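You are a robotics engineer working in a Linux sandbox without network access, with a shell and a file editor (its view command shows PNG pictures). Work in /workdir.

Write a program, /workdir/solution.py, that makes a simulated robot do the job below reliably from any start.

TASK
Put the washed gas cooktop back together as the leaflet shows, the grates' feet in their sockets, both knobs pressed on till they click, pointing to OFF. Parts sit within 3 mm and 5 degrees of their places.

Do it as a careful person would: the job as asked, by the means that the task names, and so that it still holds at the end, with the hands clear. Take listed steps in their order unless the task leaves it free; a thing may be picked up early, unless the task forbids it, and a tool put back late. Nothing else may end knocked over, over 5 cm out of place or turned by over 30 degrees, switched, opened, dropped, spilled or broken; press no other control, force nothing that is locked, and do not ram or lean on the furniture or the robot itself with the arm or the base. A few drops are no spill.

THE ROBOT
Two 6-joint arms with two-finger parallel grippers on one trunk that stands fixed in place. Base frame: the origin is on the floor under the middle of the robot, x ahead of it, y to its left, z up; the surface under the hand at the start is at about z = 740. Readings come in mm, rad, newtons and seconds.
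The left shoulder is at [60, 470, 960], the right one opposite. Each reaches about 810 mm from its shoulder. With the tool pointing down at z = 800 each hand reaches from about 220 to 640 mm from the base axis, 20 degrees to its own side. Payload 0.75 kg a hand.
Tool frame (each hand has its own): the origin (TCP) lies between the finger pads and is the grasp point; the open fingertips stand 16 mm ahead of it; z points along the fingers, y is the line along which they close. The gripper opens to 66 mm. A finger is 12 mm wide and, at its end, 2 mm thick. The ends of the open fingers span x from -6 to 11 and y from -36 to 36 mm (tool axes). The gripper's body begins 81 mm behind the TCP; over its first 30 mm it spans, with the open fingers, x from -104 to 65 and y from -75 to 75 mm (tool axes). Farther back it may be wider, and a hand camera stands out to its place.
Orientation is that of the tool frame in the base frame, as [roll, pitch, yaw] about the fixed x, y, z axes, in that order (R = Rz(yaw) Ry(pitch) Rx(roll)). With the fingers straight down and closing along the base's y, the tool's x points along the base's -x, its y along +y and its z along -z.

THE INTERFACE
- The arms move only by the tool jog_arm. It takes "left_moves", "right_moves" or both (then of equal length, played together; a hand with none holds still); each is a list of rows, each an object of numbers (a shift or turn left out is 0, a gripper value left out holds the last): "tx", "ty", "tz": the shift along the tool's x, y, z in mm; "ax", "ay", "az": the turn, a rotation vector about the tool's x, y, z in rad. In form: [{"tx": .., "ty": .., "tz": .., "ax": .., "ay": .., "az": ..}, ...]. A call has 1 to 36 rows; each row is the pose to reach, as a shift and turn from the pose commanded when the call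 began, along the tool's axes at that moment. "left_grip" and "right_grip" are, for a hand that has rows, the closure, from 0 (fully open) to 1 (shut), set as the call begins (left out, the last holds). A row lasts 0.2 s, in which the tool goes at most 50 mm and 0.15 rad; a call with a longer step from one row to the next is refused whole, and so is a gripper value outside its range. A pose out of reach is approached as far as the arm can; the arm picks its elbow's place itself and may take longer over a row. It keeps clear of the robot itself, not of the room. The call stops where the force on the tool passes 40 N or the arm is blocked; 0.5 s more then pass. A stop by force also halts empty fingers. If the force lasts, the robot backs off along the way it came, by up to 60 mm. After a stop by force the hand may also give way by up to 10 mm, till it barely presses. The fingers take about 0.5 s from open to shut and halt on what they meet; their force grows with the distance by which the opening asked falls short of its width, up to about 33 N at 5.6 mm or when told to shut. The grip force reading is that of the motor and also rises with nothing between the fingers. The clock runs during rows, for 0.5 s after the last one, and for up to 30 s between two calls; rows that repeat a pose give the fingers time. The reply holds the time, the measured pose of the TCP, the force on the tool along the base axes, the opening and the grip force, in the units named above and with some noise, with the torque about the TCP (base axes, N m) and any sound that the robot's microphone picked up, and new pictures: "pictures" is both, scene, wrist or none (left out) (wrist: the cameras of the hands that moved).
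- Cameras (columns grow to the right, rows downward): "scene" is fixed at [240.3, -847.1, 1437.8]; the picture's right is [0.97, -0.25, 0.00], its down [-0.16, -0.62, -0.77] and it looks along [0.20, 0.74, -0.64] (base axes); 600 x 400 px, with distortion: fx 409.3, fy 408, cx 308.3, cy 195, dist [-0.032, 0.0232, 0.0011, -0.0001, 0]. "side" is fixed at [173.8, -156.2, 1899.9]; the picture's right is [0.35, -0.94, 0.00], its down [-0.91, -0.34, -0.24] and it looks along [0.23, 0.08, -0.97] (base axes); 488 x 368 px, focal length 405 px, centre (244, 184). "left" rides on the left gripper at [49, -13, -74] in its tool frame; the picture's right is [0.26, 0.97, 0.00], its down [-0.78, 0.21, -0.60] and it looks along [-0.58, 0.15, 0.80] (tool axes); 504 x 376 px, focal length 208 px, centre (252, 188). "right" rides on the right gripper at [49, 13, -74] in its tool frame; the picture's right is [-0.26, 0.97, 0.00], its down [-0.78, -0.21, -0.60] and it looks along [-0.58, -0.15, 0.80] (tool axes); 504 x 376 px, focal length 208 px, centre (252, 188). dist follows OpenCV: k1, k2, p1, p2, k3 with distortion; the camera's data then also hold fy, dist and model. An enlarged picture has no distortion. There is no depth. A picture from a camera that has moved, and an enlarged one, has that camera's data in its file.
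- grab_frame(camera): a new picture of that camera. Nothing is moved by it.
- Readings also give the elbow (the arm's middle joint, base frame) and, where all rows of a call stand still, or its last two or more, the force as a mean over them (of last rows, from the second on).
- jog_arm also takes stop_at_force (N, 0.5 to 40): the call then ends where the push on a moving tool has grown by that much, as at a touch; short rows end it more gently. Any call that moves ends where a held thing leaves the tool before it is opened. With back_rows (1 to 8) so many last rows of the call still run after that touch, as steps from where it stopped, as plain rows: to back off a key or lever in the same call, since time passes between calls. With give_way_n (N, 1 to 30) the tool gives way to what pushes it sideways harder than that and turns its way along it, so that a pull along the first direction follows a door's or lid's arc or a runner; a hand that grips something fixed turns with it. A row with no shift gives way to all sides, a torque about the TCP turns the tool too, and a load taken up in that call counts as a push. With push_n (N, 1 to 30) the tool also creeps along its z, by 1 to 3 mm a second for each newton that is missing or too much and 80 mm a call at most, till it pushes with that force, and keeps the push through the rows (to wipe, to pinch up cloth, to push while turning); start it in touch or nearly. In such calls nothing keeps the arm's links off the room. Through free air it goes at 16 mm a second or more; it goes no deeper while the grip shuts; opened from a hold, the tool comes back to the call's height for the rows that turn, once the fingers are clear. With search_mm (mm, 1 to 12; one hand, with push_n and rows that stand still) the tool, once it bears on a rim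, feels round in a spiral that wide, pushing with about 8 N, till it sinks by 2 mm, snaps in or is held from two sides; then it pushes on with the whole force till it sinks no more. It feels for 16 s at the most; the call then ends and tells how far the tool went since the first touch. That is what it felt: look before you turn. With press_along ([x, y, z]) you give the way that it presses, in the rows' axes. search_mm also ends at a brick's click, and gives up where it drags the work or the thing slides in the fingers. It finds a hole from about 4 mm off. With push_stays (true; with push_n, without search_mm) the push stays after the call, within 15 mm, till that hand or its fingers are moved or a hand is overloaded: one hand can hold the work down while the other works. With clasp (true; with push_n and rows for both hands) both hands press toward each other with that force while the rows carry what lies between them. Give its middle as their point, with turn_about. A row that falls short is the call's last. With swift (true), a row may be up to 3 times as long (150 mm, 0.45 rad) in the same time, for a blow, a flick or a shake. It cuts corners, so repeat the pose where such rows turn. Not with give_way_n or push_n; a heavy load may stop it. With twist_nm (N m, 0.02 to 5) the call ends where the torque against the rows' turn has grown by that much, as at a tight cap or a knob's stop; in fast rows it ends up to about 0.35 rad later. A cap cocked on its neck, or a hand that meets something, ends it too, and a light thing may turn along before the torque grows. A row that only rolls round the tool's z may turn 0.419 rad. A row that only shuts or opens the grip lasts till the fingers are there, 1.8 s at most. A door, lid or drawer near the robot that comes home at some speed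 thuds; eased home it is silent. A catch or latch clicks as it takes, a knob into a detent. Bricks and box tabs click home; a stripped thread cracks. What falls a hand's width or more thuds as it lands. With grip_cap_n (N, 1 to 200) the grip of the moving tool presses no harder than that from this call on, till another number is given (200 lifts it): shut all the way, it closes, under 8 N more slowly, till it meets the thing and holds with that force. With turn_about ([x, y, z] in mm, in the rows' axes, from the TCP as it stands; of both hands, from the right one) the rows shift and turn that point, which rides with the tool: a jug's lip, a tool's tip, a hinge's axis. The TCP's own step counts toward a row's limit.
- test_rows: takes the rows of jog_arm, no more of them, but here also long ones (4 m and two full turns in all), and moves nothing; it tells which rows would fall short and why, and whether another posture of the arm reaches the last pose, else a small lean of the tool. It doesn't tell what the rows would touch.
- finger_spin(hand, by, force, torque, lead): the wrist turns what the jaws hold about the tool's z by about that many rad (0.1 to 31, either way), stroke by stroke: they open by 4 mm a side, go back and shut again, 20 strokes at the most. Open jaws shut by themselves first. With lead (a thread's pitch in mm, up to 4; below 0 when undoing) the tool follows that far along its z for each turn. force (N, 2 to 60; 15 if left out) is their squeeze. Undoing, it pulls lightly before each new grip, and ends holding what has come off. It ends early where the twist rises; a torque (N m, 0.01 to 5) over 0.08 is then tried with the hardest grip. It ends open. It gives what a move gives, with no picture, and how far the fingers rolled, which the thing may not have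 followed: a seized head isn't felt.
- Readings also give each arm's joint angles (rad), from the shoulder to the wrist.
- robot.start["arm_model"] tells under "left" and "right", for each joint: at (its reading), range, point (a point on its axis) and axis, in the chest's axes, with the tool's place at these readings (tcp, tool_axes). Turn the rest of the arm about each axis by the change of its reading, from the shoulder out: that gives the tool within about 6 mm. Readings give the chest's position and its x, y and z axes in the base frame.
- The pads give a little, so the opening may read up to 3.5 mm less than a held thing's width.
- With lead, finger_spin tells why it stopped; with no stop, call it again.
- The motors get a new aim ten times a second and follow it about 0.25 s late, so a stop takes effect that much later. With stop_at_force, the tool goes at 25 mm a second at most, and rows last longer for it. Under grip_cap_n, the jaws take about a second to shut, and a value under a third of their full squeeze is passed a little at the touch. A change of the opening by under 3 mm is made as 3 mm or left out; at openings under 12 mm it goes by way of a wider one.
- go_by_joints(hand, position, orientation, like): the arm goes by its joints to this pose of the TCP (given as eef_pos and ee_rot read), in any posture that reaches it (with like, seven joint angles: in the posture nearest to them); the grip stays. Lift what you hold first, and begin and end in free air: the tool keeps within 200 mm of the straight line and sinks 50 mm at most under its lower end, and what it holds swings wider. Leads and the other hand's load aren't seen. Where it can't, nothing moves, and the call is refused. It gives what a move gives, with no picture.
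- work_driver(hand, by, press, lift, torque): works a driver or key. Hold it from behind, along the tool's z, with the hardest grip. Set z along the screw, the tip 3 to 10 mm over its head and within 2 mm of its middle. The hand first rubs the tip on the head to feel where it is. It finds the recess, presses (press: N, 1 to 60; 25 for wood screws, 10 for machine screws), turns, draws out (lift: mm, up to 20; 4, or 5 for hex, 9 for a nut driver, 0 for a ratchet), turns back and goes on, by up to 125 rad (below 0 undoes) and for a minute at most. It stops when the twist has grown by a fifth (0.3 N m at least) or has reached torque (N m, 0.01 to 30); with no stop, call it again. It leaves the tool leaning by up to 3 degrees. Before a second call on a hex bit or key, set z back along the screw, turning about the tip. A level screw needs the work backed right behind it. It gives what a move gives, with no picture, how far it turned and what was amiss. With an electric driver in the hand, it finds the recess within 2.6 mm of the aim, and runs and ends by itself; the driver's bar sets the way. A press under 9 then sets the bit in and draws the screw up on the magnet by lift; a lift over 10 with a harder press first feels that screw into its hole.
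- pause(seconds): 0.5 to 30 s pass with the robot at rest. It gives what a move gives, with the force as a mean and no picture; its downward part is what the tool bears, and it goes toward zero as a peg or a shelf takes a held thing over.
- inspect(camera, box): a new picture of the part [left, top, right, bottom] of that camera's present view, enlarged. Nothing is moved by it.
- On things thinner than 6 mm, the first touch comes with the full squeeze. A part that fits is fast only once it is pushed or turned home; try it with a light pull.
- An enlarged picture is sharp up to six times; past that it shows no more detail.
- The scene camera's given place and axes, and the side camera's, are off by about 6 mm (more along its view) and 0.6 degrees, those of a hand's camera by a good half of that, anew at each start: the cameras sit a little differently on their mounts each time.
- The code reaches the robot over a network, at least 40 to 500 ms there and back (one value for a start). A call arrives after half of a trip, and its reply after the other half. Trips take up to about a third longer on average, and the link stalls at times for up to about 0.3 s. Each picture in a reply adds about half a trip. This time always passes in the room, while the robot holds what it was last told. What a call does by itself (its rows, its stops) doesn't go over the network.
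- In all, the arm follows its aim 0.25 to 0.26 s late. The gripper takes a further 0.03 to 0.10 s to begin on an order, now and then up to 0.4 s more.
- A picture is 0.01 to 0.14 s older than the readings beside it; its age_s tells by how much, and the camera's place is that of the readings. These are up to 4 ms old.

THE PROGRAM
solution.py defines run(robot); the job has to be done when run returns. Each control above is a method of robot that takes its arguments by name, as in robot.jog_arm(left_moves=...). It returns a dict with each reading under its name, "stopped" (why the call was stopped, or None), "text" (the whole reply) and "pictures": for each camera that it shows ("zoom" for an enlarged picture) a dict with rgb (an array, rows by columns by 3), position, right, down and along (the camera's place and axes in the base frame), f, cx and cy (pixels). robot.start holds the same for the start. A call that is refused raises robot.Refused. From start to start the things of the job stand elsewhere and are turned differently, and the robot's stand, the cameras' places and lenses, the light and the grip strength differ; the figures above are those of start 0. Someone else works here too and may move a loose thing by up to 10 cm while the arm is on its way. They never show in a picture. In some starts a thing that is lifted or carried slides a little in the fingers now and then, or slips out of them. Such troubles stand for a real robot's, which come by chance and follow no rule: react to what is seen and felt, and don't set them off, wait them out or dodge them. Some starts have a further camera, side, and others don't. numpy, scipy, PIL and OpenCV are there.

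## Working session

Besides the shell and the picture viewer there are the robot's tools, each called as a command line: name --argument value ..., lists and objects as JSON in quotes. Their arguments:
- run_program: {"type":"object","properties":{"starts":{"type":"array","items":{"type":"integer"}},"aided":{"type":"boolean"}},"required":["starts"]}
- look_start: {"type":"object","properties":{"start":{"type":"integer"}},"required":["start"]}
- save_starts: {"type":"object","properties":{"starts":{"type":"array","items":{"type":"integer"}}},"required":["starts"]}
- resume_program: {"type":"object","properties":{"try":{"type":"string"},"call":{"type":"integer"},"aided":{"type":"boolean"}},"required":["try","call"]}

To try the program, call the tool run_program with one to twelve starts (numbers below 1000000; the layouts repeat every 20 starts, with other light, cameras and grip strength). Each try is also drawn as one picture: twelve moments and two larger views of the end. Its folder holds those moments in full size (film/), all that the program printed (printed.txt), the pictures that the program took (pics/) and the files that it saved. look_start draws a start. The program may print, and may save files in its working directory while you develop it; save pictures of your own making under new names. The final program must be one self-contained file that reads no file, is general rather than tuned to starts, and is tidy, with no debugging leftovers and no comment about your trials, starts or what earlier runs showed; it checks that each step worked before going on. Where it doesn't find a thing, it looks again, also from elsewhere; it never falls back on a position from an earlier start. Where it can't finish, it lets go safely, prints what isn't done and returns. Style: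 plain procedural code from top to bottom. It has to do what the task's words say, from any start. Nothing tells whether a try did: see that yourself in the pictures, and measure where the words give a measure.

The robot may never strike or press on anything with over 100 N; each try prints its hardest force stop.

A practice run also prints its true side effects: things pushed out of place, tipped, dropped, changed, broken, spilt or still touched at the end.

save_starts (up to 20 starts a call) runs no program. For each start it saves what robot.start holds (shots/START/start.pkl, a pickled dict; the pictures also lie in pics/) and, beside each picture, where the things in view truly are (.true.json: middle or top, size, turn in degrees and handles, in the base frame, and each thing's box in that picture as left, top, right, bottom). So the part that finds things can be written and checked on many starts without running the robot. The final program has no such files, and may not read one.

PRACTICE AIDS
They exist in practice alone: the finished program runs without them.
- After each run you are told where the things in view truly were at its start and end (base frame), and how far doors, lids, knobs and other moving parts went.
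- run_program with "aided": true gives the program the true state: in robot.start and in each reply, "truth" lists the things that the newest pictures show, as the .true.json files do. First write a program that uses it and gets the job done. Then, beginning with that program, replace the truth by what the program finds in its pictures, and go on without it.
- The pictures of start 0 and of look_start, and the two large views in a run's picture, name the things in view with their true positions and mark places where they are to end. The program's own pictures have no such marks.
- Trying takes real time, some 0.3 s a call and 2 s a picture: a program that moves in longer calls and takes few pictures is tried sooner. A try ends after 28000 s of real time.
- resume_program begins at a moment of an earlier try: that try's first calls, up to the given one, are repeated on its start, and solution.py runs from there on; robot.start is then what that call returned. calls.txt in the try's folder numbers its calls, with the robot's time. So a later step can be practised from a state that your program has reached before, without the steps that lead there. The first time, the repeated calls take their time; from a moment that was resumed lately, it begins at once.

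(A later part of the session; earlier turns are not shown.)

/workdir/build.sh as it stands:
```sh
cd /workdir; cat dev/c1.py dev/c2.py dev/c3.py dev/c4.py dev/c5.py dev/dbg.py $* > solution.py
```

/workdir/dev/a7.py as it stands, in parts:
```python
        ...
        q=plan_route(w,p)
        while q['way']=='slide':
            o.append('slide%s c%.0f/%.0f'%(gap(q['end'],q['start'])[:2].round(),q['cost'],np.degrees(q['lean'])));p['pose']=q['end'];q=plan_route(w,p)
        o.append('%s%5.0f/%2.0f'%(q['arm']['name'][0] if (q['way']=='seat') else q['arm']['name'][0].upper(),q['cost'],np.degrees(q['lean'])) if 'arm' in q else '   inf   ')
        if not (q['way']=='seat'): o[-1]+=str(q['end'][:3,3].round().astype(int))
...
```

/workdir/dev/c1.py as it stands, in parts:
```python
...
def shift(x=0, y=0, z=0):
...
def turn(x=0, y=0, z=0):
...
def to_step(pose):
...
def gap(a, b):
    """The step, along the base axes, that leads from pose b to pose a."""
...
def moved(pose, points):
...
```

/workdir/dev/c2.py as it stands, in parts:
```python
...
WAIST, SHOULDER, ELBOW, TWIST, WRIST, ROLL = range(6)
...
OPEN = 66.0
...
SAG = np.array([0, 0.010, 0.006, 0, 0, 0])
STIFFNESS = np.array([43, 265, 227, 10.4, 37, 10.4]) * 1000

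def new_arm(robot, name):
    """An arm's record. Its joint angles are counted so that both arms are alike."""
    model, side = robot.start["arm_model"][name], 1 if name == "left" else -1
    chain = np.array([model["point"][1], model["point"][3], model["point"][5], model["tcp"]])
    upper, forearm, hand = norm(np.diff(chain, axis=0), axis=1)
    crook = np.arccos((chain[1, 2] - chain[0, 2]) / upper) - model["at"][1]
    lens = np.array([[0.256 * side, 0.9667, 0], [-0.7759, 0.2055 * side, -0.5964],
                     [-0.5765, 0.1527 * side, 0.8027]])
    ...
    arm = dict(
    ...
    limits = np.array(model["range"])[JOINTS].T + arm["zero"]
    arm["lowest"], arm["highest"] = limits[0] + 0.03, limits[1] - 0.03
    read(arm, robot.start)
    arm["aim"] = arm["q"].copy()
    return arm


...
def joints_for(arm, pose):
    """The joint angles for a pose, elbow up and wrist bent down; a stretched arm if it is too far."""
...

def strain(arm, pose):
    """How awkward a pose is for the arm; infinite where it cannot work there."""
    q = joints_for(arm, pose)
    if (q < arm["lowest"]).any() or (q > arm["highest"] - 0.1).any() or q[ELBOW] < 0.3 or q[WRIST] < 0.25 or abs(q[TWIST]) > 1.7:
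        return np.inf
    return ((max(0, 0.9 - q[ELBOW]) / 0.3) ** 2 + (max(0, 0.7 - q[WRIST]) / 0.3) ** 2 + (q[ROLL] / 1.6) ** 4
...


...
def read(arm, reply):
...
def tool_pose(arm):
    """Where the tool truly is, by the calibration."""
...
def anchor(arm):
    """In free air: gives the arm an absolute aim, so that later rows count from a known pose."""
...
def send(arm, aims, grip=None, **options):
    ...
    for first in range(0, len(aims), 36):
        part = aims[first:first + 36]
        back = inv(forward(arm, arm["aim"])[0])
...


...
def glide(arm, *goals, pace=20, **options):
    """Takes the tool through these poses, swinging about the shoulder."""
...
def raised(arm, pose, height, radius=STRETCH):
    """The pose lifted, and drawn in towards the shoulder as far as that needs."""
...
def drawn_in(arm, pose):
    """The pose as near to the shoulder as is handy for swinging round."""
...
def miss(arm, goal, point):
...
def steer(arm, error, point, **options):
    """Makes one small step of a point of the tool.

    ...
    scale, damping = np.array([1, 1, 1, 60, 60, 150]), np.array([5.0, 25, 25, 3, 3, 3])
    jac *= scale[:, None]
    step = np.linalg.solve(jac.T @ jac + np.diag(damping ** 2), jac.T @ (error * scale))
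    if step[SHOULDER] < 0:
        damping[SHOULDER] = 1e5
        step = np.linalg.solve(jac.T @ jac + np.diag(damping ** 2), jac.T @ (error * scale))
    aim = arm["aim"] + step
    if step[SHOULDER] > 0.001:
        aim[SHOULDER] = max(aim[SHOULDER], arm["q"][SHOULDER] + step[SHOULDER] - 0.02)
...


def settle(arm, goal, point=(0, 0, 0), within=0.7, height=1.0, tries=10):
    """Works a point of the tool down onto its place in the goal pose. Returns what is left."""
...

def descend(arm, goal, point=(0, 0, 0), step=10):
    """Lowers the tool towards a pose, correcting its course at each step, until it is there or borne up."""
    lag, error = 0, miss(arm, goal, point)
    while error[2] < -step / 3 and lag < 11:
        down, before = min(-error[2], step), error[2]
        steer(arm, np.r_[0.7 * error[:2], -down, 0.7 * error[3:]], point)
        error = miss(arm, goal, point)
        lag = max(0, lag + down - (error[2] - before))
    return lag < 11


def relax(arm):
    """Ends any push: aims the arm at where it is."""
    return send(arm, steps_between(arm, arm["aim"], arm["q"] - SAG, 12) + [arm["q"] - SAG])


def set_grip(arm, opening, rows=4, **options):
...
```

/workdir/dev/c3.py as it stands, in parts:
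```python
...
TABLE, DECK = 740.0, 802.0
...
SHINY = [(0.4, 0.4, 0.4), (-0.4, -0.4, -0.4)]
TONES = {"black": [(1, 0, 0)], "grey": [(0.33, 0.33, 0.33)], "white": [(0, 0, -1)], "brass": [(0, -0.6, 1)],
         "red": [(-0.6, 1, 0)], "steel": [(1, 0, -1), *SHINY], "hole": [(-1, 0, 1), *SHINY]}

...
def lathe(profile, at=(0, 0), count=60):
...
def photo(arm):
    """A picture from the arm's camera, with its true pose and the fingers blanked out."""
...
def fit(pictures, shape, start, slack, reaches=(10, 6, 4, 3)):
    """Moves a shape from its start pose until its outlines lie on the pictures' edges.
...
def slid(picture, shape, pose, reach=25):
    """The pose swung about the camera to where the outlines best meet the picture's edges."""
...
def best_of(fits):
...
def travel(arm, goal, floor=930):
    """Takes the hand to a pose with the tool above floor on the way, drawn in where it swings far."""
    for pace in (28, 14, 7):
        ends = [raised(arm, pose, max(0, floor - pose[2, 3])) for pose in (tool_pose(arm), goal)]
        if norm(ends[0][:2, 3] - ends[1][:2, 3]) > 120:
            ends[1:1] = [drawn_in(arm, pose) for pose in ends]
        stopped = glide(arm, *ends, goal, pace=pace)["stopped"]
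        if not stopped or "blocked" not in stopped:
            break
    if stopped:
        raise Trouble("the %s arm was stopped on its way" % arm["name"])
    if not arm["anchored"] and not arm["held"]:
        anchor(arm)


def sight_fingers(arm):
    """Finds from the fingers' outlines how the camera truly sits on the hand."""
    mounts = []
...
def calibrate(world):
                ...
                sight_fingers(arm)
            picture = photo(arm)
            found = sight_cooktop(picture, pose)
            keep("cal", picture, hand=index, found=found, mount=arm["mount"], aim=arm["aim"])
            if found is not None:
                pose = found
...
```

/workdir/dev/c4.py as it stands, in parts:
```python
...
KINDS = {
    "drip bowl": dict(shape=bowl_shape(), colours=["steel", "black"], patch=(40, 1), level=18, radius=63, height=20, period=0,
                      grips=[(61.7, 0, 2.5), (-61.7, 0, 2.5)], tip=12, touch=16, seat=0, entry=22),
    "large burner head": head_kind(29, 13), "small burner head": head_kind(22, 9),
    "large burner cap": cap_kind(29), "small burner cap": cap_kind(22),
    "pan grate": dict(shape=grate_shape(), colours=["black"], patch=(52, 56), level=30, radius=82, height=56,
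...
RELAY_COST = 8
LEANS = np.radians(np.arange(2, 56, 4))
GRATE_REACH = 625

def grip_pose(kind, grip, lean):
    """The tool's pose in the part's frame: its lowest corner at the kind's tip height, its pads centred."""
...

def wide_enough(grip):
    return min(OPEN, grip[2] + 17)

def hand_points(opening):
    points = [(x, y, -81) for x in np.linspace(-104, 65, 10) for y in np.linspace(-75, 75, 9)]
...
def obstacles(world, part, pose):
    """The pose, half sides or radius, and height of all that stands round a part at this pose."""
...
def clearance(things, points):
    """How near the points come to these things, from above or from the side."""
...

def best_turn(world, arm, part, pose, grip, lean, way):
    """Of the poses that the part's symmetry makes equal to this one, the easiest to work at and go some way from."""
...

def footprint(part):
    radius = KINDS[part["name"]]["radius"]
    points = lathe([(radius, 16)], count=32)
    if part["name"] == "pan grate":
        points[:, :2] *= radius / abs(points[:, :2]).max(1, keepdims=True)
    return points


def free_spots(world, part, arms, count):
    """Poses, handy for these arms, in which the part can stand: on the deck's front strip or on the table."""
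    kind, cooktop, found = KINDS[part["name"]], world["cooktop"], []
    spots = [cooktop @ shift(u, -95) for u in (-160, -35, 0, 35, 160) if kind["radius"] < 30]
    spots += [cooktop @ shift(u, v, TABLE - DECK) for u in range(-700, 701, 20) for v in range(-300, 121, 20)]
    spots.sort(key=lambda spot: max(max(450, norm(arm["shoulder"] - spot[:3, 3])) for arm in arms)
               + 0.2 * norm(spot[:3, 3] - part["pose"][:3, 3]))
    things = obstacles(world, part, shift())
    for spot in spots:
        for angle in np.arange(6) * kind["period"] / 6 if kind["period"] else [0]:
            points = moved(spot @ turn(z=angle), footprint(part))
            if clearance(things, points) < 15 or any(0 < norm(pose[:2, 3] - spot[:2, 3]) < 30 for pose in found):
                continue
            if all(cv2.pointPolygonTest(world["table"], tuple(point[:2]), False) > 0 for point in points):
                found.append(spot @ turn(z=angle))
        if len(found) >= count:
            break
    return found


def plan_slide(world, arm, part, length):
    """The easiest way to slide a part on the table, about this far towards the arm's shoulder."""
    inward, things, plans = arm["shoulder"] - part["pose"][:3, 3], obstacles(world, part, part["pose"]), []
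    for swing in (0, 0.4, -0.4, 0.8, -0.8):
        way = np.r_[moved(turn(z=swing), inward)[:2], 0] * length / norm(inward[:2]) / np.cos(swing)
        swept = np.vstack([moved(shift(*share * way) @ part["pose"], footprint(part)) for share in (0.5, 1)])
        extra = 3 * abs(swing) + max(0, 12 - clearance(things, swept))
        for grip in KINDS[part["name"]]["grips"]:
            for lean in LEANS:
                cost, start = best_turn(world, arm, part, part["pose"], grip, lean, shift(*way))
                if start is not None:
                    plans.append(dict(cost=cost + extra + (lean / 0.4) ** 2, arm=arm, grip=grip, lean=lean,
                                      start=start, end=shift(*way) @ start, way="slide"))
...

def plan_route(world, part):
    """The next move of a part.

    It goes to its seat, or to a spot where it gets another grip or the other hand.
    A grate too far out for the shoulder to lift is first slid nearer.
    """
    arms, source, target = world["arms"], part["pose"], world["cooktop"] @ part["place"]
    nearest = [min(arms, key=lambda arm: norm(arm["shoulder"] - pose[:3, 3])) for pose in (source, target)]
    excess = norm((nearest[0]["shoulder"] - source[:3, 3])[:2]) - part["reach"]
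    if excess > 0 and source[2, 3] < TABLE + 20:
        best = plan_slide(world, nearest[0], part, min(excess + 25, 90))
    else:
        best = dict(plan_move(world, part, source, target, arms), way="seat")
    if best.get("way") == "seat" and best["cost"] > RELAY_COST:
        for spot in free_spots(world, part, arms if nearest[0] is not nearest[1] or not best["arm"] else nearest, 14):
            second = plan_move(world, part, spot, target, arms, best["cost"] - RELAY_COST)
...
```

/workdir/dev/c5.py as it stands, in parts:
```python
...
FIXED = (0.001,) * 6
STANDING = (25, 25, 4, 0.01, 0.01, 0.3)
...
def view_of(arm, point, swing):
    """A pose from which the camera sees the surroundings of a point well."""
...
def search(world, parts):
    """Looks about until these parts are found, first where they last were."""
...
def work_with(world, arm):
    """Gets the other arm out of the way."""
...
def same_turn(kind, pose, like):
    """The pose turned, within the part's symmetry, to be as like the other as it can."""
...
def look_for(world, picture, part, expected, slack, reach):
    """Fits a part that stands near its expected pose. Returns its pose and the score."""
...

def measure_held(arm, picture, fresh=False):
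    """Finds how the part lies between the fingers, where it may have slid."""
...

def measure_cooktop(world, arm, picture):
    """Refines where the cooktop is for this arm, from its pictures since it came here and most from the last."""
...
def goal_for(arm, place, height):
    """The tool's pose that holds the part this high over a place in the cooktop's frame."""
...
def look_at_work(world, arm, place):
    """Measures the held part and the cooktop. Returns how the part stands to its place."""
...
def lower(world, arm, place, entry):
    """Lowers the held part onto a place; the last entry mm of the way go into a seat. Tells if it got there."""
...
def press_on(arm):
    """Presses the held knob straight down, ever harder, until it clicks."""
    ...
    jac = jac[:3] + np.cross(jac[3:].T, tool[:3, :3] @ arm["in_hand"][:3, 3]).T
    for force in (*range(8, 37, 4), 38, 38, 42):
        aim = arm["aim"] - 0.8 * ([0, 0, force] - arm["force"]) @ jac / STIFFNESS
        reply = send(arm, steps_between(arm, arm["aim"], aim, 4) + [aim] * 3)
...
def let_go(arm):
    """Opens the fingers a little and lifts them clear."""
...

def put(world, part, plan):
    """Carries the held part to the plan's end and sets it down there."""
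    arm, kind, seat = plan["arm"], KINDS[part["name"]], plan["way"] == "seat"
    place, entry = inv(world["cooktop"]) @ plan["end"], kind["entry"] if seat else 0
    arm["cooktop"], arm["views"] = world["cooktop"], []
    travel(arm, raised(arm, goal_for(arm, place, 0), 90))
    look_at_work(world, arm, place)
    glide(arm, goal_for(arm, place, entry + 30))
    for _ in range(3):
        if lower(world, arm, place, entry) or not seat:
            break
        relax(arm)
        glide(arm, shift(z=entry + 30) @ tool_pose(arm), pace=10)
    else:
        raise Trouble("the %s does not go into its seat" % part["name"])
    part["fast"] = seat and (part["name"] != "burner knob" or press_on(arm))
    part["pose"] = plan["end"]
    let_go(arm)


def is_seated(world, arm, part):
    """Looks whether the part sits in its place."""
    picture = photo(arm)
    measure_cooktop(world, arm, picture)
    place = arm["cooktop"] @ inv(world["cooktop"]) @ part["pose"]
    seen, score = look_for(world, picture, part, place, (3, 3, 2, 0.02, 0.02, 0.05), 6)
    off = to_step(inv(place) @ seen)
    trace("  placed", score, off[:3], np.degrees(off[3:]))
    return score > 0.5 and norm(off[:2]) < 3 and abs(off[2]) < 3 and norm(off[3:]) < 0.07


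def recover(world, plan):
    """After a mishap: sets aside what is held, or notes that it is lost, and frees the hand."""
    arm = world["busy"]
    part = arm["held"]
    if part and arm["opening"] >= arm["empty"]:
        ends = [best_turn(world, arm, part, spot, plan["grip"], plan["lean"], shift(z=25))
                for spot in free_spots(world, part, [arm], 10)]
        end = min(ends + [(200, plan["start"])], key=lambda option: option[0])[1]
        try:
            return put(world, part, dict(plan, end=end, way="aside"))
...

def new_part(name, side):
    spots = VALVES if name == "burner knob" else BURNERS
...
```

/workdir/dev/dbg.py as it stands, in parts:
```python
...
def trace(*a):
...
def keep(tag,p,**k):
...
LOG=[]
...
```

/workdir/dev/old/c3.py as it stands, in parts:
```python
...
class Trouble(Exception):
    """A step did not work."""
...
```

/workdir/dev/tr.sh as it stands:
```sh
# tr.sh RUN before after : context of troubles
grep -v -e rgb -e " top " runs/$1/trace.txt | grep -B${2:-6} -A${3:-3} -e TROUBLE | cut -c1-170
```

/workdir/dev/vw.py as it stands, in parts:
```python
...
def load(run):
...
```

View /workdir/view/a.png

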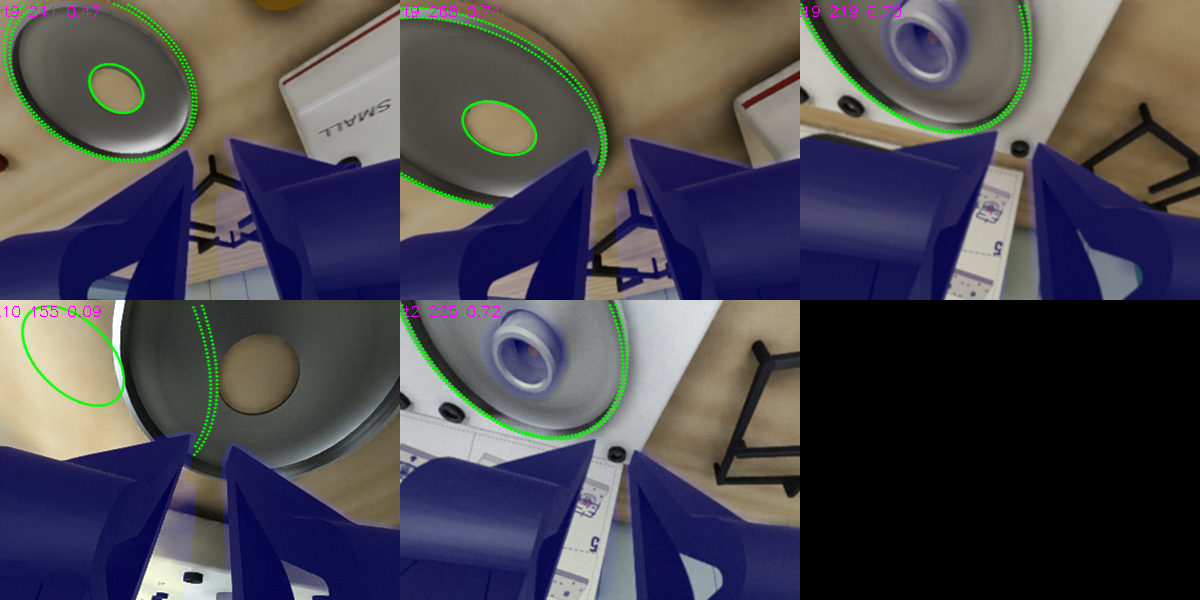

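```bash
cd /workdir
python3 - <<'E'
def sub(f,a,b,n=1):
    s=open(f).read(); assert a in s,(f,a); open(f,'w').write(s.replace(a,b,n))
def cut(f,a,b,new):
    s=open(f).read(); i=s.index(a); j=s.index(b,i) if b else len(s); open(f,'w').write(s[:i]+new+s[j:])
sub('dev/c2.py','STIFFNESS = np.array([43, 265, 227, 10.4, 37, 10.4]) * 1000','STIFFNESS = np.array([165, 280, 370, 60, 120, 20]) * 1000')
sub('dev/c2.py','''    arm["lowest"], arm["highest"] = limits[0] + 0.03, limits[1] - 0.03
''','''    arm["lowest"], arm["highest"] = limits[0] + 0.03, limits[1] - 0.03
    arm["lowest"][ELBOW] = 0.12
''')
sub('dev/c2.py','part = aims[first:first + 36]','part = np.clip(aims[first:first + 36], arm["lowest"], arm["highest"])')
sub('dev/c2.py','''    jac *= scale[:, None]
    step =''','''    jac *= scale[:, None]
    error = error / max(1, norm(error[:3]) / 15, norm(error[3:]) / 0.06)
    step =''')
sub('dev/c2.py','    aim = arm["aim"] + step\n','    aim = np.clip(arm["aim"] + step, arm["q"] - 0.08, arm["q"] + 0.06)\n')
cut('dev/c2.py','def descend','def relax','''def descend(arm, goal, point=(0, 0, 0), step=10):
    """Lowers the tool towards a pose, correcting its course at each step. Tells if nothing bore it up."""
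    stalls, error = 0, miss(arm, goal, point)
    while error[2] < -step / 3:
        down, before = min(-error[2], step), error[2]
        steer(arm, np.r_[0.7 * error[:2], -down, 0.7 * error[3:]], point)
        error = miss(arm, goal, point)
        stalls = stalls + 1 if error[2] - before < 0.4 * down else 0
        if stalls > 6 or stalls and arm["force"][2] > 9:
            return False
    return True


''')
cut('dev/c3.py','    for pace in (28, 14, 7):','def sight_fingers','''    for pace in (28, 14, 7):
        ends = [raised(arm, pose, max(0, floor - pose[2, 3])) for pose in (tool_pose(arm), goal)]
        if norm(ends[0][:2, 3] - ends[1][:2, 3]) > 120:
            ends[1:1] = [drawn_in(arm, pose) for pose in ends]
        stopped = glide(arm, *ends, goal, pace=pace)["stopped"]
        if stopped and "blocked" not in stopped:
            break
        if not stopped and norm(miss(arm, goal, (0, 0, 0))[:3]) < 60:
            return arm["anchored"] or anchor(arm)
        arm["aim"] = arm["q"] - SAG
        anchor(arm)
    raise Trouble("the %s arm was stopped on its way" % arm["name"])


''')
sub('dev/c3.py','''"hole": [(-1, 0, 1), *SHINY]}''','''"hole": [(-1, 0, 1), *SHINY],
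         "any": [(0.7, 0, 0), (-0.7, 0, 0), (0, 0, 0.7), (0, 0, -0.7)]}''')
cut('dev/c4.py','def best_turn','def free_spots','''def footprint(part):
    radius = KINDS[part["name"]]["radius"]
    points = lathe([(radius, 16)], count=32)
    if part["name"] == "pan grate":
        points[:, :2] *= radius / abs(points[:, :2]).max(1, keepdims=True)
    return points


def draw_for(arm, part, pose, tool, things):
    """What it costs, and which way it goes, to draw a part over the table till the shoulder can lift it."""
    points = moved(pose, [moved(tool, (0, 0, -arm["links"][WRIST])), tool[:3, 3], (0, 0, 0)]) - arm["shoulder"]
    excess = norm(points[:, :2], axis=1) @ (0.62, 0.2, 0.18) - part["reach"]
    if excess <= 0 or pose[2, 3] > TABLE + 20:
        return 0, shift()
    options = []
    for swing in (0, 0.4, -0.4, 0.8, -0.8):
        way = moved(turn(z=swing), points[2])[:2] * -excess / norm(points[2, :2]) / np.cos(swing)
        swept = np.vstack([moved(shift(*share * way) @ pose, footprint(part)) for share in (0.4, 0.7, 1)])
        options.append(((norm(way) / 60) ** 2 + max(0, 8 - clearance(things, swept)), shift(*way)))
    return cheapest(options)


def cheapest(options):
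    return min(options, key=lambda option: option[0])


def best_turn(world, arm, part, pose, tool, opening, rise, taking=False):
    """Of the poses that the part's symmetry makes equal to this one, the easiest to work at, with its cost."""
    points, things, best = hand_points(opening), obstacles(world, part, pose), (np.inf, None)
    for angle in np.arange(0, 2 * np.pi - 0.01, KINDS[part["name"]]["period"] or np.pi / 12):
        turned = pose @ turn(z=angle)
        cost = strain(arm, turned @ tool)
        if cost < best[0]:
            extra, draw = draw_for(arm, part, turned, tool, things) if taking else (0, shift())
            cost = extra + max(cost, strain(arm, shift(z=rise) @ draw @ turned @ tool))
        if cost < best[0]:
            cost += (max(0, 12 - clearance(things, moved(turned @ tool, points))) / 3.5) ** 3
            best = cheapest([best, (cost, turned)])
    return best


def plan_move(world, part, source, target, arms, limit=150):
    """The easiest way to take a part from source to target in one grip; it has no arm if there is none."""
    kind, best = KINDS[part["name"]], dict(cost=limit, arm=None)
    for lean in LEANS:
        for arm in arms:
            for grip in kind["grips"]:
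                tool, opening = grip_pose(kind, grip, lean), min(OPEN, grip[2] + 17)
                cost = ((lean - 0.15) / 0.3) ** 2 + 4 * abs(np.sin(grip[1]))
                if cost < best["cost"]:
                    taking, start = best_turn(world, arm, part, source, tool, opening, 25, True)
                    cost += taking
                if cost < best["cost"]:
                    putting, end = best_turn(world, arm, part, target, tool, opening, kind["entry"] + 15)
                    if cost + putting < best["cost"]:
                        best = dict(cost=cost + putting, arm=arm, grip=grip, lean=lean, tool=tool, opening=opening,
                                    start=start, end=end)
    return best


''')
cut('dev/c4.py','def wide_enough','def hand_points','')
cut('dev/c4.py','def plan_slide',None,'''def plan_route(world, part):
    """The next move of a part: to its seat, or to a spot where it gets another grip or the other hand."""
    arms, source, target = world["arms"], part["pose"], world["cooktop"] @ part["place"]
    best = dict(plan_move(world, part, source, target, arms), seat=True)
    if best["cost"] > RELAY_COST:
        nearest = [min(arms, key=lambda arm: norm(arm["shoulder"] - pose[:3, 3])) for pose in (source, target)]
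        for spot in free_spots(world, part, arms if nearest[0] is not nearest[1] or not best["arm"] else nearest, 14):
            second = plan_move(world, part, spot, target, arms, best["cost"] - RELAY_COST)
            first = plan_move(world, part, source, spot, arms, best["cost"] - RELAY_COST - second["cost"])
            if first["arm"] and second["arm"]:
                best = dict(first, cost=first["cost"] + second["cost"] + RELAY_COST, seat=False)
    if not best["arm"]:
        raise Trouble("no hand can take the %s to its place" % part["name"])
    return best
''')
sub('dev/c4.py','GRATE_REACH = 625','GRATE_REACH = 525')

cut('dev/c5.py','def measure_held','def measure_cooktop','''def fit_held(arm, pictures, margin):
    """How the part lies in the hand by these pictures: as before, unless another pose is better by the margin."""
    kind, old = KINDS[arm["held"]["name"]], arm["in_hand"]
    shape, pictures = kind["shape"], [dict(picture, pose=arm["mount"]) for picture in pictures]
    slack = (3, 1, 3, 0.04, 0.15, 0.04)
    before = max(fit(pictures, form, old, FIXED, (3,))[1]
                 for form in (shape, [dict(part, tone=part["tone"] and "any") for part in shape]))
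    pose, score = best_of(fit(pictures, shape, old, slack, reaches) for reaches in ((8, 5, 3, 3), (4, 3, 3)))
    if max(before, score) < 0.65:
        starts = [slid(pictures[-1], shape, shift(4, 0, 8) @ turn(y=angle) @ shift(-4, 0, -8) @ old)
                  for angle in (0, -0.2, 0.2, -0.45, 0.45)]
        pose, score = best_of([(pose, score + 0.15), *(fit(pictures, shape, start, slack) for start in starts)])
        score = fit(pictures, shape, pose, FIXED, (3,))[1]
    new = same_turn(kind, pose, old) if score > max(0.5, before + margin) else old
    g = gap(new, old)
    trace("    held", before, score, *((g[:3], np.degrees(g[3:])) if abs(g).max() > 1e-6 else ()), arm["opening"])
    keep("held", dict(pictures[-1], pose=tool_pose(arm) @ arm["mount"]), name=arm["held"]["name"], found=tool_pose(arm) @ new, tool=tool_pose(arm), old=tool_pose(arm) @ old)
    return new


def measure_held(arm):
    """Finds whether the part has slid in the fingers; a long slide has to show against two backgrounds."""
    pictures = [photo(arm)]
    pose = fit_held(arm, pictures, 0.2)
    if norm(gap(pose, arm["in_hand"]) / [3, 3, 3, 0.1, 0.1, 0.1]) > 1:
        rise(arm, 22)
        pictures.append(photo(arm))
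        pose = fit_held(arm, pictures, 0.2)
    arm["in_hand"] = pose
    return pictures[-1]


def take(world, part, plan):
    """Grips the part, looking at it again and again on the way down."""
    arm, kind, pose, tool = plan["arm"], KINDS[part["name"]], plan["start"], plan["tool"]
    work_with(world, arm)
    set_grip(arm, plan["opening"])
    travel(arm, raised(arm, pose @ tool, 80))
    for stage, least, farthest in (("far", 0.45, 20), ("near", 0.55, 12), ("level", 0.4, 7)):
        seen, score = look_for(world, photo(arm), part, pose, STANDING, 25)
        trace("    look", score, gap(seen, pose)[:3], np.degrees(gap(seen, pose)[3:]))
        if score < least or norm(gap(seen, pose)[:2]) > farthest:
            part["last"], part["pose"] = pose[:3, 3], None
            raise Trouble("the %s is not where it was" % part["name"])
        pose = part["pose"] = seen if score > 0.55 else pose
        if stage == "far":
            glide(arm, shift(z=kind["height"] - kind["tip"] + 18) @ pose @ tool)
        elif stage == "near":
            settle(arm, shift(z=kind["height"] - kind["tip"] + 6) @ pose @ tool, within=1.5, height=5)
            descend(arm, shift(z=2) @ pose @ tool)
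    error = settle(arm, pose @ tool, within=1, height=1.2, tries=5)
    if norm(error[:3]) > 5:
        raise Trouble("the fingers do not get round the %s" % part["name"])
    set_grip(arm, 0, 6)
    trace("  grip", error[:3], arm["opening"])
    width = plan["grip"][2]
    if not max(0.8, width - 4) < arm["opening"] < width + 4:
        raise Trouble("the fingers have not got the %s properly" % part["name"])
    in_hand = inv(tool_pose(arm)) @ pose
    arm.update(held=part, in_hand=shift(y=-(in_hand @ tool)[1, 3]) @ in_hand, empty=max(0.6, 0.6 * width - 1))
    arm["in_hand"] = fit_held(arm, [photo(arm)], 0.03)


def lift(world, arm):
    """Lifts the held part, a heavy one after drawing it as near as the shoulder needs."""
    part, low = arm["held"], tool_pose(arm)
    draw = draw_for(arm, part, part["pose"], inv(arm["in_hand"]), obstacles(world, part, part["pose"]))[1]
    low, part["pose"] = draw @ low, draw @ part["pose"]
    glide(arm, low, shift(z=25) @ low, raised(arm, low, 60), pace=8)
    trace("  lift", draw[:2, 3], tool_pose(arm)[2, 3] - low[2, 3], 1000 * (arm["q"] - arm["aim"]))
    if tool_pose(arm)[2, 3] < low[2, 3] + 25:
        part["reach"] -= 35
        descend(arm, low)
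        let_go(arm)
        raise Trouble("the %s arm does not lift the %s" % (arm["name"], part["name"]))
    arm["in_hand"] = fit_held(arm, [photo(arm)], 0.03)


def rise(arm, height):
    """Lifts the held part a little; a grate by the elbow alone, as the shoulder may not manage it."""
    goal = shift(z=height) @ tool_pose(arm)
    if arm["held"]["name"] == "pan grate":
        settle(arm, goal, within=6, height=4, tries=5)
    else:
        glide(arm, shift(z=8) @ goal, pace=10)


''')
sub('dev/c5.py','''    picture = photo(arm)
    measure_held(arm, picture)
    measure_cooktop(world, arm, picture)
''','''    measure_cooktop(world, arm, measure_held(arm))
    if strain(arm, goal_for(arm, place, 0), 0.1) == np.inf:
        raise Trouble("the %s has turned too far in the fingers" % arm["held"]["name"])
''')
sub('dev/c2.py','''def strain(arm, pose):
    """How awkward a pose is for the arm; infinite where it cannot work there."""
    q = joints_for(arm, pose)
    if (q < arm["lowest"]).any() or (q > arm["highest"] - 0.1).any() or q[ELBOW] < 0.3 or q[WRIST] < 0.25 or abs(q[TWIST]) > 1.7:
''','''def strain(arm, pose, margin=0.25):
    """How awkward a pose is for the arm; infinite where it is within a margin of not working there."""
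    q = joints_for(arm, pose)
    spare = np.r_[2 * (q - arm["lowest"]), 2.5 * (arm["highest"] - q), q[ELBOW] - 0.05, q[WRIST], 1.95 - abs(q[TWIST])]
    if spare.min() < margin:
''')
sub('dev/c5.py','''        aim = arm["aim"] - 0.8 * (''','''        aim = arm["aim"] - 0.7 * (''')
sub('dev/c5.py','(*range(8, 37, 4), 38, 38, 42)','(*range(9, 40, 3), 39, 39, 44)')
cut('dev/c5.py','def put(','def new_part','''def put(world, part, plan):
    """Carries the held part to the plan's end and sets it down there."""
    arm, kind = plan["arm"], KINDS[part["name"]]
    place, entry = inv(world["cooktop"]) @ plan["end"], kind["entry"] if plan["seat"] else 0
    arm["cooktop"], arm["views"] = world["cooktop"], []
    travel(arm, raised(arm, goal_for(arm, place, 0), 90), DECK + 112 + kind["touch"])
    look_at_work(world, arm, place)
    glide(arm, goal_for(arm, place, entry + 30))
    for _ in range(4):
        if lower(world, arm, place, entry) or not plan["seat"]:
            break
        relax(arm)
        rise(arm, entry + 14)
    else:
        raise Trouble("the %s does not go into its seat" % part["name"])
    part["fast"] = plan["seat"] and (part["name"] != "burner knob" or press_on(arm))
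    part["pose"] = plan["end"]
    let_go(arm)


def is_seated(world, arm, part):
    """Looks whether the part sits in its place, from more sides if there is doubt."""
    for swing in (None, 0, 0.7):
        if swing is not None:
            travel(arm, view_of(arm, part["pose"][:3, 3], swing))
            arm["views"] = []
        picture = photo(arm)
        measure_cooktop(world, arm, picture)
        place = arm["cooktop"] @ inv(world["cooktop"]) @ part["pose"]
        seen, score = look_for(world, picture, part, place, (3, 3, 2, 0.02, 0.02, 0.05), 6)
        off = to_step(inv(place) @ seen)
        trace("  placed", score, off[:3], np.degrees(off[3:]))
        if score > 0.55 and norm(off[:2]) < 3 and -6 < off[2] < 3 and norm(off[3:]) < 0.07:
            return True
    part["last"], part["pose"] = place[:3, 3], seen if score > 0.7 else None
    return False


def recover(world, plan):
    """After a mishap: sets aside what is held, or notes that it is lost, and frees the hand."""
    arm = world["busy"]
    part = arm["held"]
    if part and arm["opening"] >= arm["empty"]:
        ends = [best_turn(world, arm, part, spot, inv(arm["in_hand"]), plan["opening"], 25)
                for spot in free_spots(world, part, [arm], 10)]
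        try:
            return put(world, part, dict(plan, end=cheapest(ends + [(200, plan["start"])])[1], seat=False))
        except Trouble:
            if arm["opening"] >= arm["empty"]:
                descend(arm, shift(z=-200) @ tool_pose(arm))
    if part:
        part["last"], part["pose"] = (tool_pose(arm) @ arm["in_hand"])[:3, 3], None
    let_go(arm)


def install(world, part):
    """Gets one part into its place, beginning anew after each mishap."""
    plan = None
    for _ in range(8):
        try:
            search(world, [part])
            if part["pose"] is None:
                print("The %s is not to be seen." % part["name"])
                return
            plan = plan_route(world, part)
            trace(part["name"], part["side"], plan["arm"]["name"], plan["cost"], np.degrees(plan["lean"]), plan["grip"], plan["seat"], "t", LOG[-1]["t"])
            take(world, part, plan)
            lift(world, plan["arm"])
            put(world, part, plan)
            if plan["seat"] and is_seated(world, plan["arm"], part) and part["fast"]:
                part["done"] = True
                return
        except Trouble as trouble:
            print("Trying again: %s." % trouble)
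            trace("TROUBLE", trouble, LOG[-1]["t"])
            recover(world, plan)


''')
s=open('/workdir/dev/a7.py').read()
i=s.index("        while q['way']");j=s.index("        o.append('%s%5.0f")
s=s[:i]+"""        if p['name']=='pan grate': o.append('(d%.0f)'%norm(draw_for(q['arm'],p,q['start'],q['tool'],obstacles(w,p,p['pose']))[1][:2,3]))
"""+s[j:]
open('/workdir/dev/a7.py','w').write(s.replace("(q['way']=='seat')","q['seat']"))
E
sh build.sh; timeout 550 python3 dev/a7.py | cut -c1-200
cat > dev/a13.py <<'E'
from vw import *
import sys
S.trace=lambda *a:T.append(a);S.keep=lambda *a,**k:0;S.tool_pose=lambda a:np.eye(4)
for r in sys.argv[1:]:
  o=[]
  for p in load(r):
    if p['tag']=='held':
        T=[];arm=dict(held=dict(name=p['name']),in_hand=inv(p['tool'])@p['old'],mount=inv(p['tool'])@p['pose'],opening=0)
        new=S.fit_held(arm,[p],.2);g=gap(new,arm['in_hand'])
        if norm(g/[3,3,3,.1,.1,.1])>.7 and p['name']!='drip bowl' or p['name'].endswith('cap') and T[0][1]<.45: print(r,round(p['t']),p['name'],np.round(T[0][1:3],2).tolist(),g[:3],np.degrees(g[3:]))
E
python3 dev/a13.py 018_start{0,9,19,10,5,2}
```

```text
 0 [500.  -2.] l    0/ 6 r    0/ 6 l    2/30 r    7/46 l    0/14 r    1/14 (d46) l    1/14 (d7) r    0/10 l    4/ 2 r    3/ 2 1
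 1 [542. 149.] l    0/ 2 r    8/42 l    0/14 l    7/26 l    0/ 6 l    4/26 (d10) l    0/10 (d82) r   15/50 l    4/ 2 R   10/ 2[322 -11 740] 4
 2 [529. -59.] l    3/22 r    0/ 2 l    8/46 r    2/26 l    3/26 r    0/10 (d0) l    2/26 (d0) r    0/10 l    6/ 2 r    0/ 2 1
 3 [551.  23.] l    1/10 r    1/18 l    5/42 L   11/ 6[371   6 740] l    1/22 r    2/26 (d9) l    1/18 (d23) r    2/22 l    4/ 2 r    1/ 2 2
 4 [521.  70.] l    0/ 2 r    3/18 l    1/22 L   11/ 2[321  54 740] l    1/10 r    3/26 (d0) l    0/10 (d9) r    2/26 l    0/ 6 r    2/ 2 2
 5 [ 574. -101.] l    8/38 r    1/ 6 r   12/42 r    0/18 l    8/42 r    1/14 (d0) l    9/38 (d44) r    1/14 L   15/14[334  39 740] r    0/ 6 7
 6 [535. 150.] l    0/ 6 r    8/38 R   10/14[440 -10 802] l    6/26 l    0/ 6 l    3/26 (d57) l    2/22 (d19) r   10/46 l    2/ 2 r    9/30 4
 7 [563. -50.] l    3/22 r    1/14 R   11/ 2[ 332 -139  740] r    2/26 l    3/30 r    2/22 (d0) l    3/22 (d44) r    1/22 l    3/10 r    2/ 2 2
 8 [495.  16.] l    0/ 2 r    1/ 6 l    1/22 L    9/ 2[297 -34 740] l    0/10 r    2/14 (d0) l    0/10 (d47) r    1/22 l    1/ 2 r    6/ 2 2
 9 [557.  17.] l    1/10 r    2/18 R    9/ 6[ 361 -110  740] L   12/ 6[376  30 740] l    2/22 r    2/26 (d0) l    1/18 (d0) r    2/22 l    6/ 2 r    1/ 2 3
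10 [535. -48.] l    2/18 r    0/ 6 R   11/ 2[ 339 -138  740] r    0/18 R   10/ 2[ 339 -138  740] r    1/14 (d103) l    8/38 (d19) r    0/14 l    5/ 2 R   14/18[ 431 -353  740] 4
11 [525.  -6.] l    2/14 r    0/ 6 l    8/46 r    6/42 l    2/22 r    0/14 (d0) l    1/22 (d14) r    0/14 l    2/ 2 r    4/ 2 1
12 [502.   1.] l    0/ 2 r    1/ 6 l    4/38 L   12/ 2[405  31 802] l    1/14 r    0/18 (d0) l    0/10 (d0) r    0/14 l    2/ 2 r    5/ 2 2
13 [520. -60.] l    2/14 r    0/ 6 R   10/ 2[337 -39 740] L    9/ 2[293  -4 740] l    2/22 r    1/14 (d0) l    1/18 (d0) r    0/10 l    3/ 2 r    8/ 2 3
14 [574.  24.] l    2/18 r    3/22 l    3/34 L   11/ 6[395  51 740] l    2/22 r    4/30 (d0) l    1/22 (d23) r    2/26 l    1/ 2 r    2/ 6 2
15 [512.  -5.] l    0/ 6 r    0/10 l    2/30 r    4/38 l    1/14 r    1/18 (d12) l    0/14 (d0) r    0/14 l    4/ 2 r    4/ 2 1
16 [511.   1.] l    1/ 6 r    0/ 6 l    2/30 r    2/30 l    1/18 r    1/14 (d26) l    0/14 (d0) r    0/10 l    5/ 2 r    3/ 2 1
17 [507.  37.] l    0/ 2 r    1/10 l    0/18 r    3/34 l    0/10 r    1/22 (d0) l    0/ 6 (d0) r    1/18 l    1/ 2 r    1/ 2 0
18 [543.  35.] l    1/ 6 r    2/18 l    1/18 L   10/ 2[323  75 740] l    1/18 r    2/26 (d129) l   13/26 (d13) r    1/22 l    2/10 r    1/ 6 4
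19 [589.  12.] l    2/22 r    3/26 l    3/34 L   13/14[408 -25 740] l    3/26 r    3/30 (d100) l    8/38 (d55) r    4/30 l    5/ 2 r    4/ 6 5
018_start0 498 small burner head [0.21, 0.86] [ 5.  -0.4 -2.7] [ 0.1 -1.9 -0.2]
018_start0 668 small burner cap [0.1, 0.84] [ 0.9  0.5 -0. ] [ 0. -0. -0.]
018_start0 928 burner knob [0.48, 0.95] [-0.2  0.1  4.9] [ 0.5 -0.1 -0.2]
018_start0 1013 burner knob [0.58, 0.85] [-0.6  0.2  2.7] [-0.1 -4.8 -0. ]
018_start9 650 large burner cap [0.27, 0.96] [-0.8  1.2 -0.5] [-0.4 -0.   0.1]
018_start19 637 small burner cap [0.04, 0.94] [0.7 0.1 1. ] [-0.  -0.5  0. ]
018_start19 1065 burner knob [0.1, 0.97] [-3.1  2.3 -2.1] [0.1 0.7 0.6]
018_start10 636 large burner cap [0.34, 0.96] [ 1.3 -0.5  0.5] [ 0.3 -0.3 -0. ]
018_start10 718 large burner cap [0.22, 0.95] [-0.7  0.5 -0.2] [-0.2 -0.3  0.1]
018_start10 775 large burner cap [0.1, 0.9] [ 0.8 -0.2 -0.7] [ 0.1 -4.7 -0. ]
018_start10 883 small burner cap [0.1, 0.96] [-0.1 -0.9  2.2] [ 1.1 29.7  0.3]
018_start10 946 small burner cap [0.42, 0.75] [-0.3  0.3  1. ] [-0.5 -2.6  0.1]
018_start5 578 large burner cap [0.17, 0.64] [-0.6  1.1 -1.5] [ 0.  -1.4 -0. ]
018_start5 676 small burner cap [0.23, 0.95] [-0.4 -0.2  2.5] [ 0. -2. -0.]
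018_start5 723 small burner cap [0.51, 0.88] [ 0.5 -0.4  1.4] [-1.1 -3.8  0.3]
018_start5 959 pan grate [0.1, 0.95] [ 0.9 -0.2  4. ] [0.2 0.1 0.1]
018_start2 531 large burner head [0.17, 0.84] [-0.  -0.6  1.3] [ 0.3 -6.2 -0.2]
018_start2 829 large burner cap [0.15, 0.93] [-0.8 -0.3 -0.1] [-0.1 -0.4  0.1]
018_start2 838 large burner cap [0.26, 0.97] [0.3 0.1 1. ] [-0.1  0.2  0. ]
018_start2 901 small burner cap [0.3, 0.94] [-2.1  0.7  1.2] [ 0.1 -0.8 -0. ]
018_start2 952 small burner cap [0.47, 0.87] [ 0.6 -0.3  0.5] [ 0.4 -5.8 -0.1]
```

run_program --starts '[22,10,38]' --aided true

```text
start 22: the program ran to its end; ended at 1176 s after 531 calls; force stops 0; side effects: none; picture: runs/019_start22/film.png
truly, at the start (base frame, mm): gas cooktop middle [541.0, -60.0, 782.0], turned -93.0 degrees; drip bowl middle [375.0, 264.0, 750.0], turned -72.0 degrees; large burner head middle [328.0, -175.0, 753.0], turned -83.0 degrees; large burner cap middle [293.0, 33.0, 747.0], turned -103.0 degrees; pan grate middle [595.0, 303.0, 768.0], turned -69.0 degrees; drip bowl middle [334.0, -366.0, 750.0], turned -105.0 degrees; small burner head middle [317.0, 136.0, 753.0], turned -17.0 degrees; small burner cap middle [333.0, -94.0, 747.0], turned 111.0 degrees; pan grate middle [579.0, -451.0, 768.0], turned 68.0 degrees; burner knob middle [379.0, 490.0, 753.0], turned 91.0 degrees; burner knob middle [406.0, -527.0, 753.0], turned -43.0 degrees
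truly, at the end (base frame, mm): gas cooktop middle [541.0, -60.0, 782.0], turned -93.0 degrees; drip bowl middle [564.0, 37.0, 812.0], turned 4.0 degrees; large burner head middle [566.0, 38.0, 825.0], turned -82.0 degrees; large burner cap middle [566.0, 38.0, 839.0], turned -116.0 degrees; pan grate middle [566.0, 38.0, 830.0], turned -93.0 degrees; drip bowl middle [554.0, -160.0, 812.0], turned 172.0 degrees; small burner head middle [554.0, -161.0, 825.0], turned -75.0 degrees; small burner cap middle [554.0, -161.0, 839.0], turned 104.0 degrees; pan grate middle [553.0, -162.0, 830.0], turned 87.0 degrees; burner knob middle [438.0, 46.0, 817.0], turned -94.0 degrees; burner knob middle [426.0, -153.0, 817.0], turned -94.0 degrees
Trying again: the large burner cap does not go into its seat.
not done: []

start 10: the program ran to its end; ended at 1131 s after 469 calls; force stops 0; side effects: none; picture: runs/019_start10/film.png
truly, at the start (base frame, mm): gas cooktop middle [547.0, -47.0, 782.0], turned -87.0 degrees; drip bowl middle [367.0, 253.0, 750.0], turned -91.0 degrees; large burner head middle [402.0, -391.0, 753.0], turned -151.0 degrees; large burner cap middle [342.0, -263.0, 747.0], turned 120.0 degrees; pan grate middle [749.0, 288.0, 768.0], turned -92.0 degrees; drip bowl middle [397.0, -596.0, 750.0], turned -23.0 degrees; small burner head middle [305.0, 99.0, 753.0], turned -56.0 degrees; small burner cap middle [334.0, -56.0, 747.0], turned -179.0 degrees; pan grate middle [656.0, -467.0, 768.0], turned 35.0 degrees; burner knob middle [326.0, 409.0, 753.0], turned 138.0 degrees; burner knob middle [606.0, -299.0, 753.0], turned -126.0 degrees
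truly, at the end (base frame, mm): gas cooktop middle [547.0, -46.0, 782.0], turned -87.0 degrees; drip bowl middle [561.0, 55.0, 812.0], turned -10.0 degrees; large burner head middle [560.0, 54.0, 825.0], turned -60.0 degrees; large burner cap middle [561.0, 53.0, 839.0], turned 132.0 degrees; pan grate middle [749.0, 288.0, 768.0], turned -92.0 degrees; drip bowl middle [570.0, -145.0, 812.0], turned 112.0 degrees; small burner head middle [570.0, -145.0, 825.0], turned -97.0 degrees; small burner cap middle [571.0, -145.0, 839.0], turned -179.0 degrees; pan grate middle [656.0, -467.0, 768.0], turned 35.0 degrees; burner knob middle [326.0, 409.0, 753.0], turned 138.0 degrees; burner knob middle [606.0, -299.0, 753.0], turned -126.0 degrees
Trying again: the large burner head has slipped out of the fingers.
Trying again: the large burner head has slipped out of the fingers.
Trying again: the large burner cap has slipped out of the fingers.
Trying again: no hand can take the pan grate to its place.
Trying again: no hand can take the pan grate to its place.
Trying again: no hand can take the pan grate to its place.
Trying again: no hand can take the pan grate to its place.
Trying again: no hand can take the pan grate to its place.
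Trying again: no hand can take the pan grate to its place.
Trying again: no hand can take the pan grate to its place.
solution.py:241: RuntimeWarning: invalid value encountered in sqrt
  polar[1] = min(polar[1], radius, np.sqrt(STRETCH ** 2 - polar[2] ** 2))
Trying again: no hand can take the pan grate to its place.
not done: [('pan grate', 'left'), ('pan grate', 'right'), ('burner knob', 'left'), ('burner knob', 'right')]

start 38: the program ran to its end; ended at 487 s after 172 calls; force stops 0; side effects: none; picture: runs/019_start38/film.png
truly, at the start (base frame, mm): gas cooktop middle [555.0, 35.0, 782.0], turned -90.0 degrees; drip bowl middle [371.0, 353.0, 750.0], turned 160.0 degrees; large burner head middle [340.0, -73.0, 753.0], turned -136.0 degrees; large burner cap middle [358.0, 143.0, 747.0], turned 94.0 degrees; pan grate middle [723.0, 363.0, 768.0], turned 176.0 degrees; drip bowl middle [419.0, -314.0, 750.0], turned -92.0 degrees; small burner head middle [308.0, 225.0, 753.0], turned 178.0 degrees; small burner cap middle [361.0, 21.0, 747.0], turned 61.0 degrees; pan grate middle [652.0, -365.0, 768.0], turned -30.0 degrees; burner knob middle [577.0, 342.0, 753.0], turned 160.0 degrees; burner knob middle [395.0, -454.0, 753.0], turned -56.0 degrees
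truly, at the end (base frame, mm): gas cooktop middle [555.0, 35.0, 782.0], turned -90.0 degrees; drip bowl middle [371.0, 353.0, 750.0], turned 160.0 degrees; large burner head middle [340.0, -73.0, 753.0], turned -136.0 degrees; large burner cap middle [358.0, 143.0, 747.0], turned 94.0 degrees; pan grate middle [723.0, 363.0, 768.0], turned 176.0 degrees; drip bowl middle [419.0, -314.0, 750.0], turned -92.0 degrees; small burner head middle [308.0, 225.0, 753.0], turned 178.0 degrees; small burner cap middle [361.0, 21.0, 747.0], turned 61.0 degrees; pan grate middle [652.0, -365.0, 768.0], turned -30.0 degrees; burner knob middle [577.0, 342.0, 753.0], turned 160.0 degrees; burner knob middle [395.0, -454.0, 753.0], turned -56.0 degrees
Trying again: the drip bowl is not where it was.
The drip bowl is not to be seen.
not done: [('drip bowl', 'left'), ('drip bowl', 'right'), ('large burner head', 'left'), ('small burner head', 'right'), ('large burner cap', 'left'), ('small burner cap', 'right'), ('pan grate', 'left'), ('pan grate', 'right'), ('burner knob', 'left'), ('burner knob', 'right')]
```

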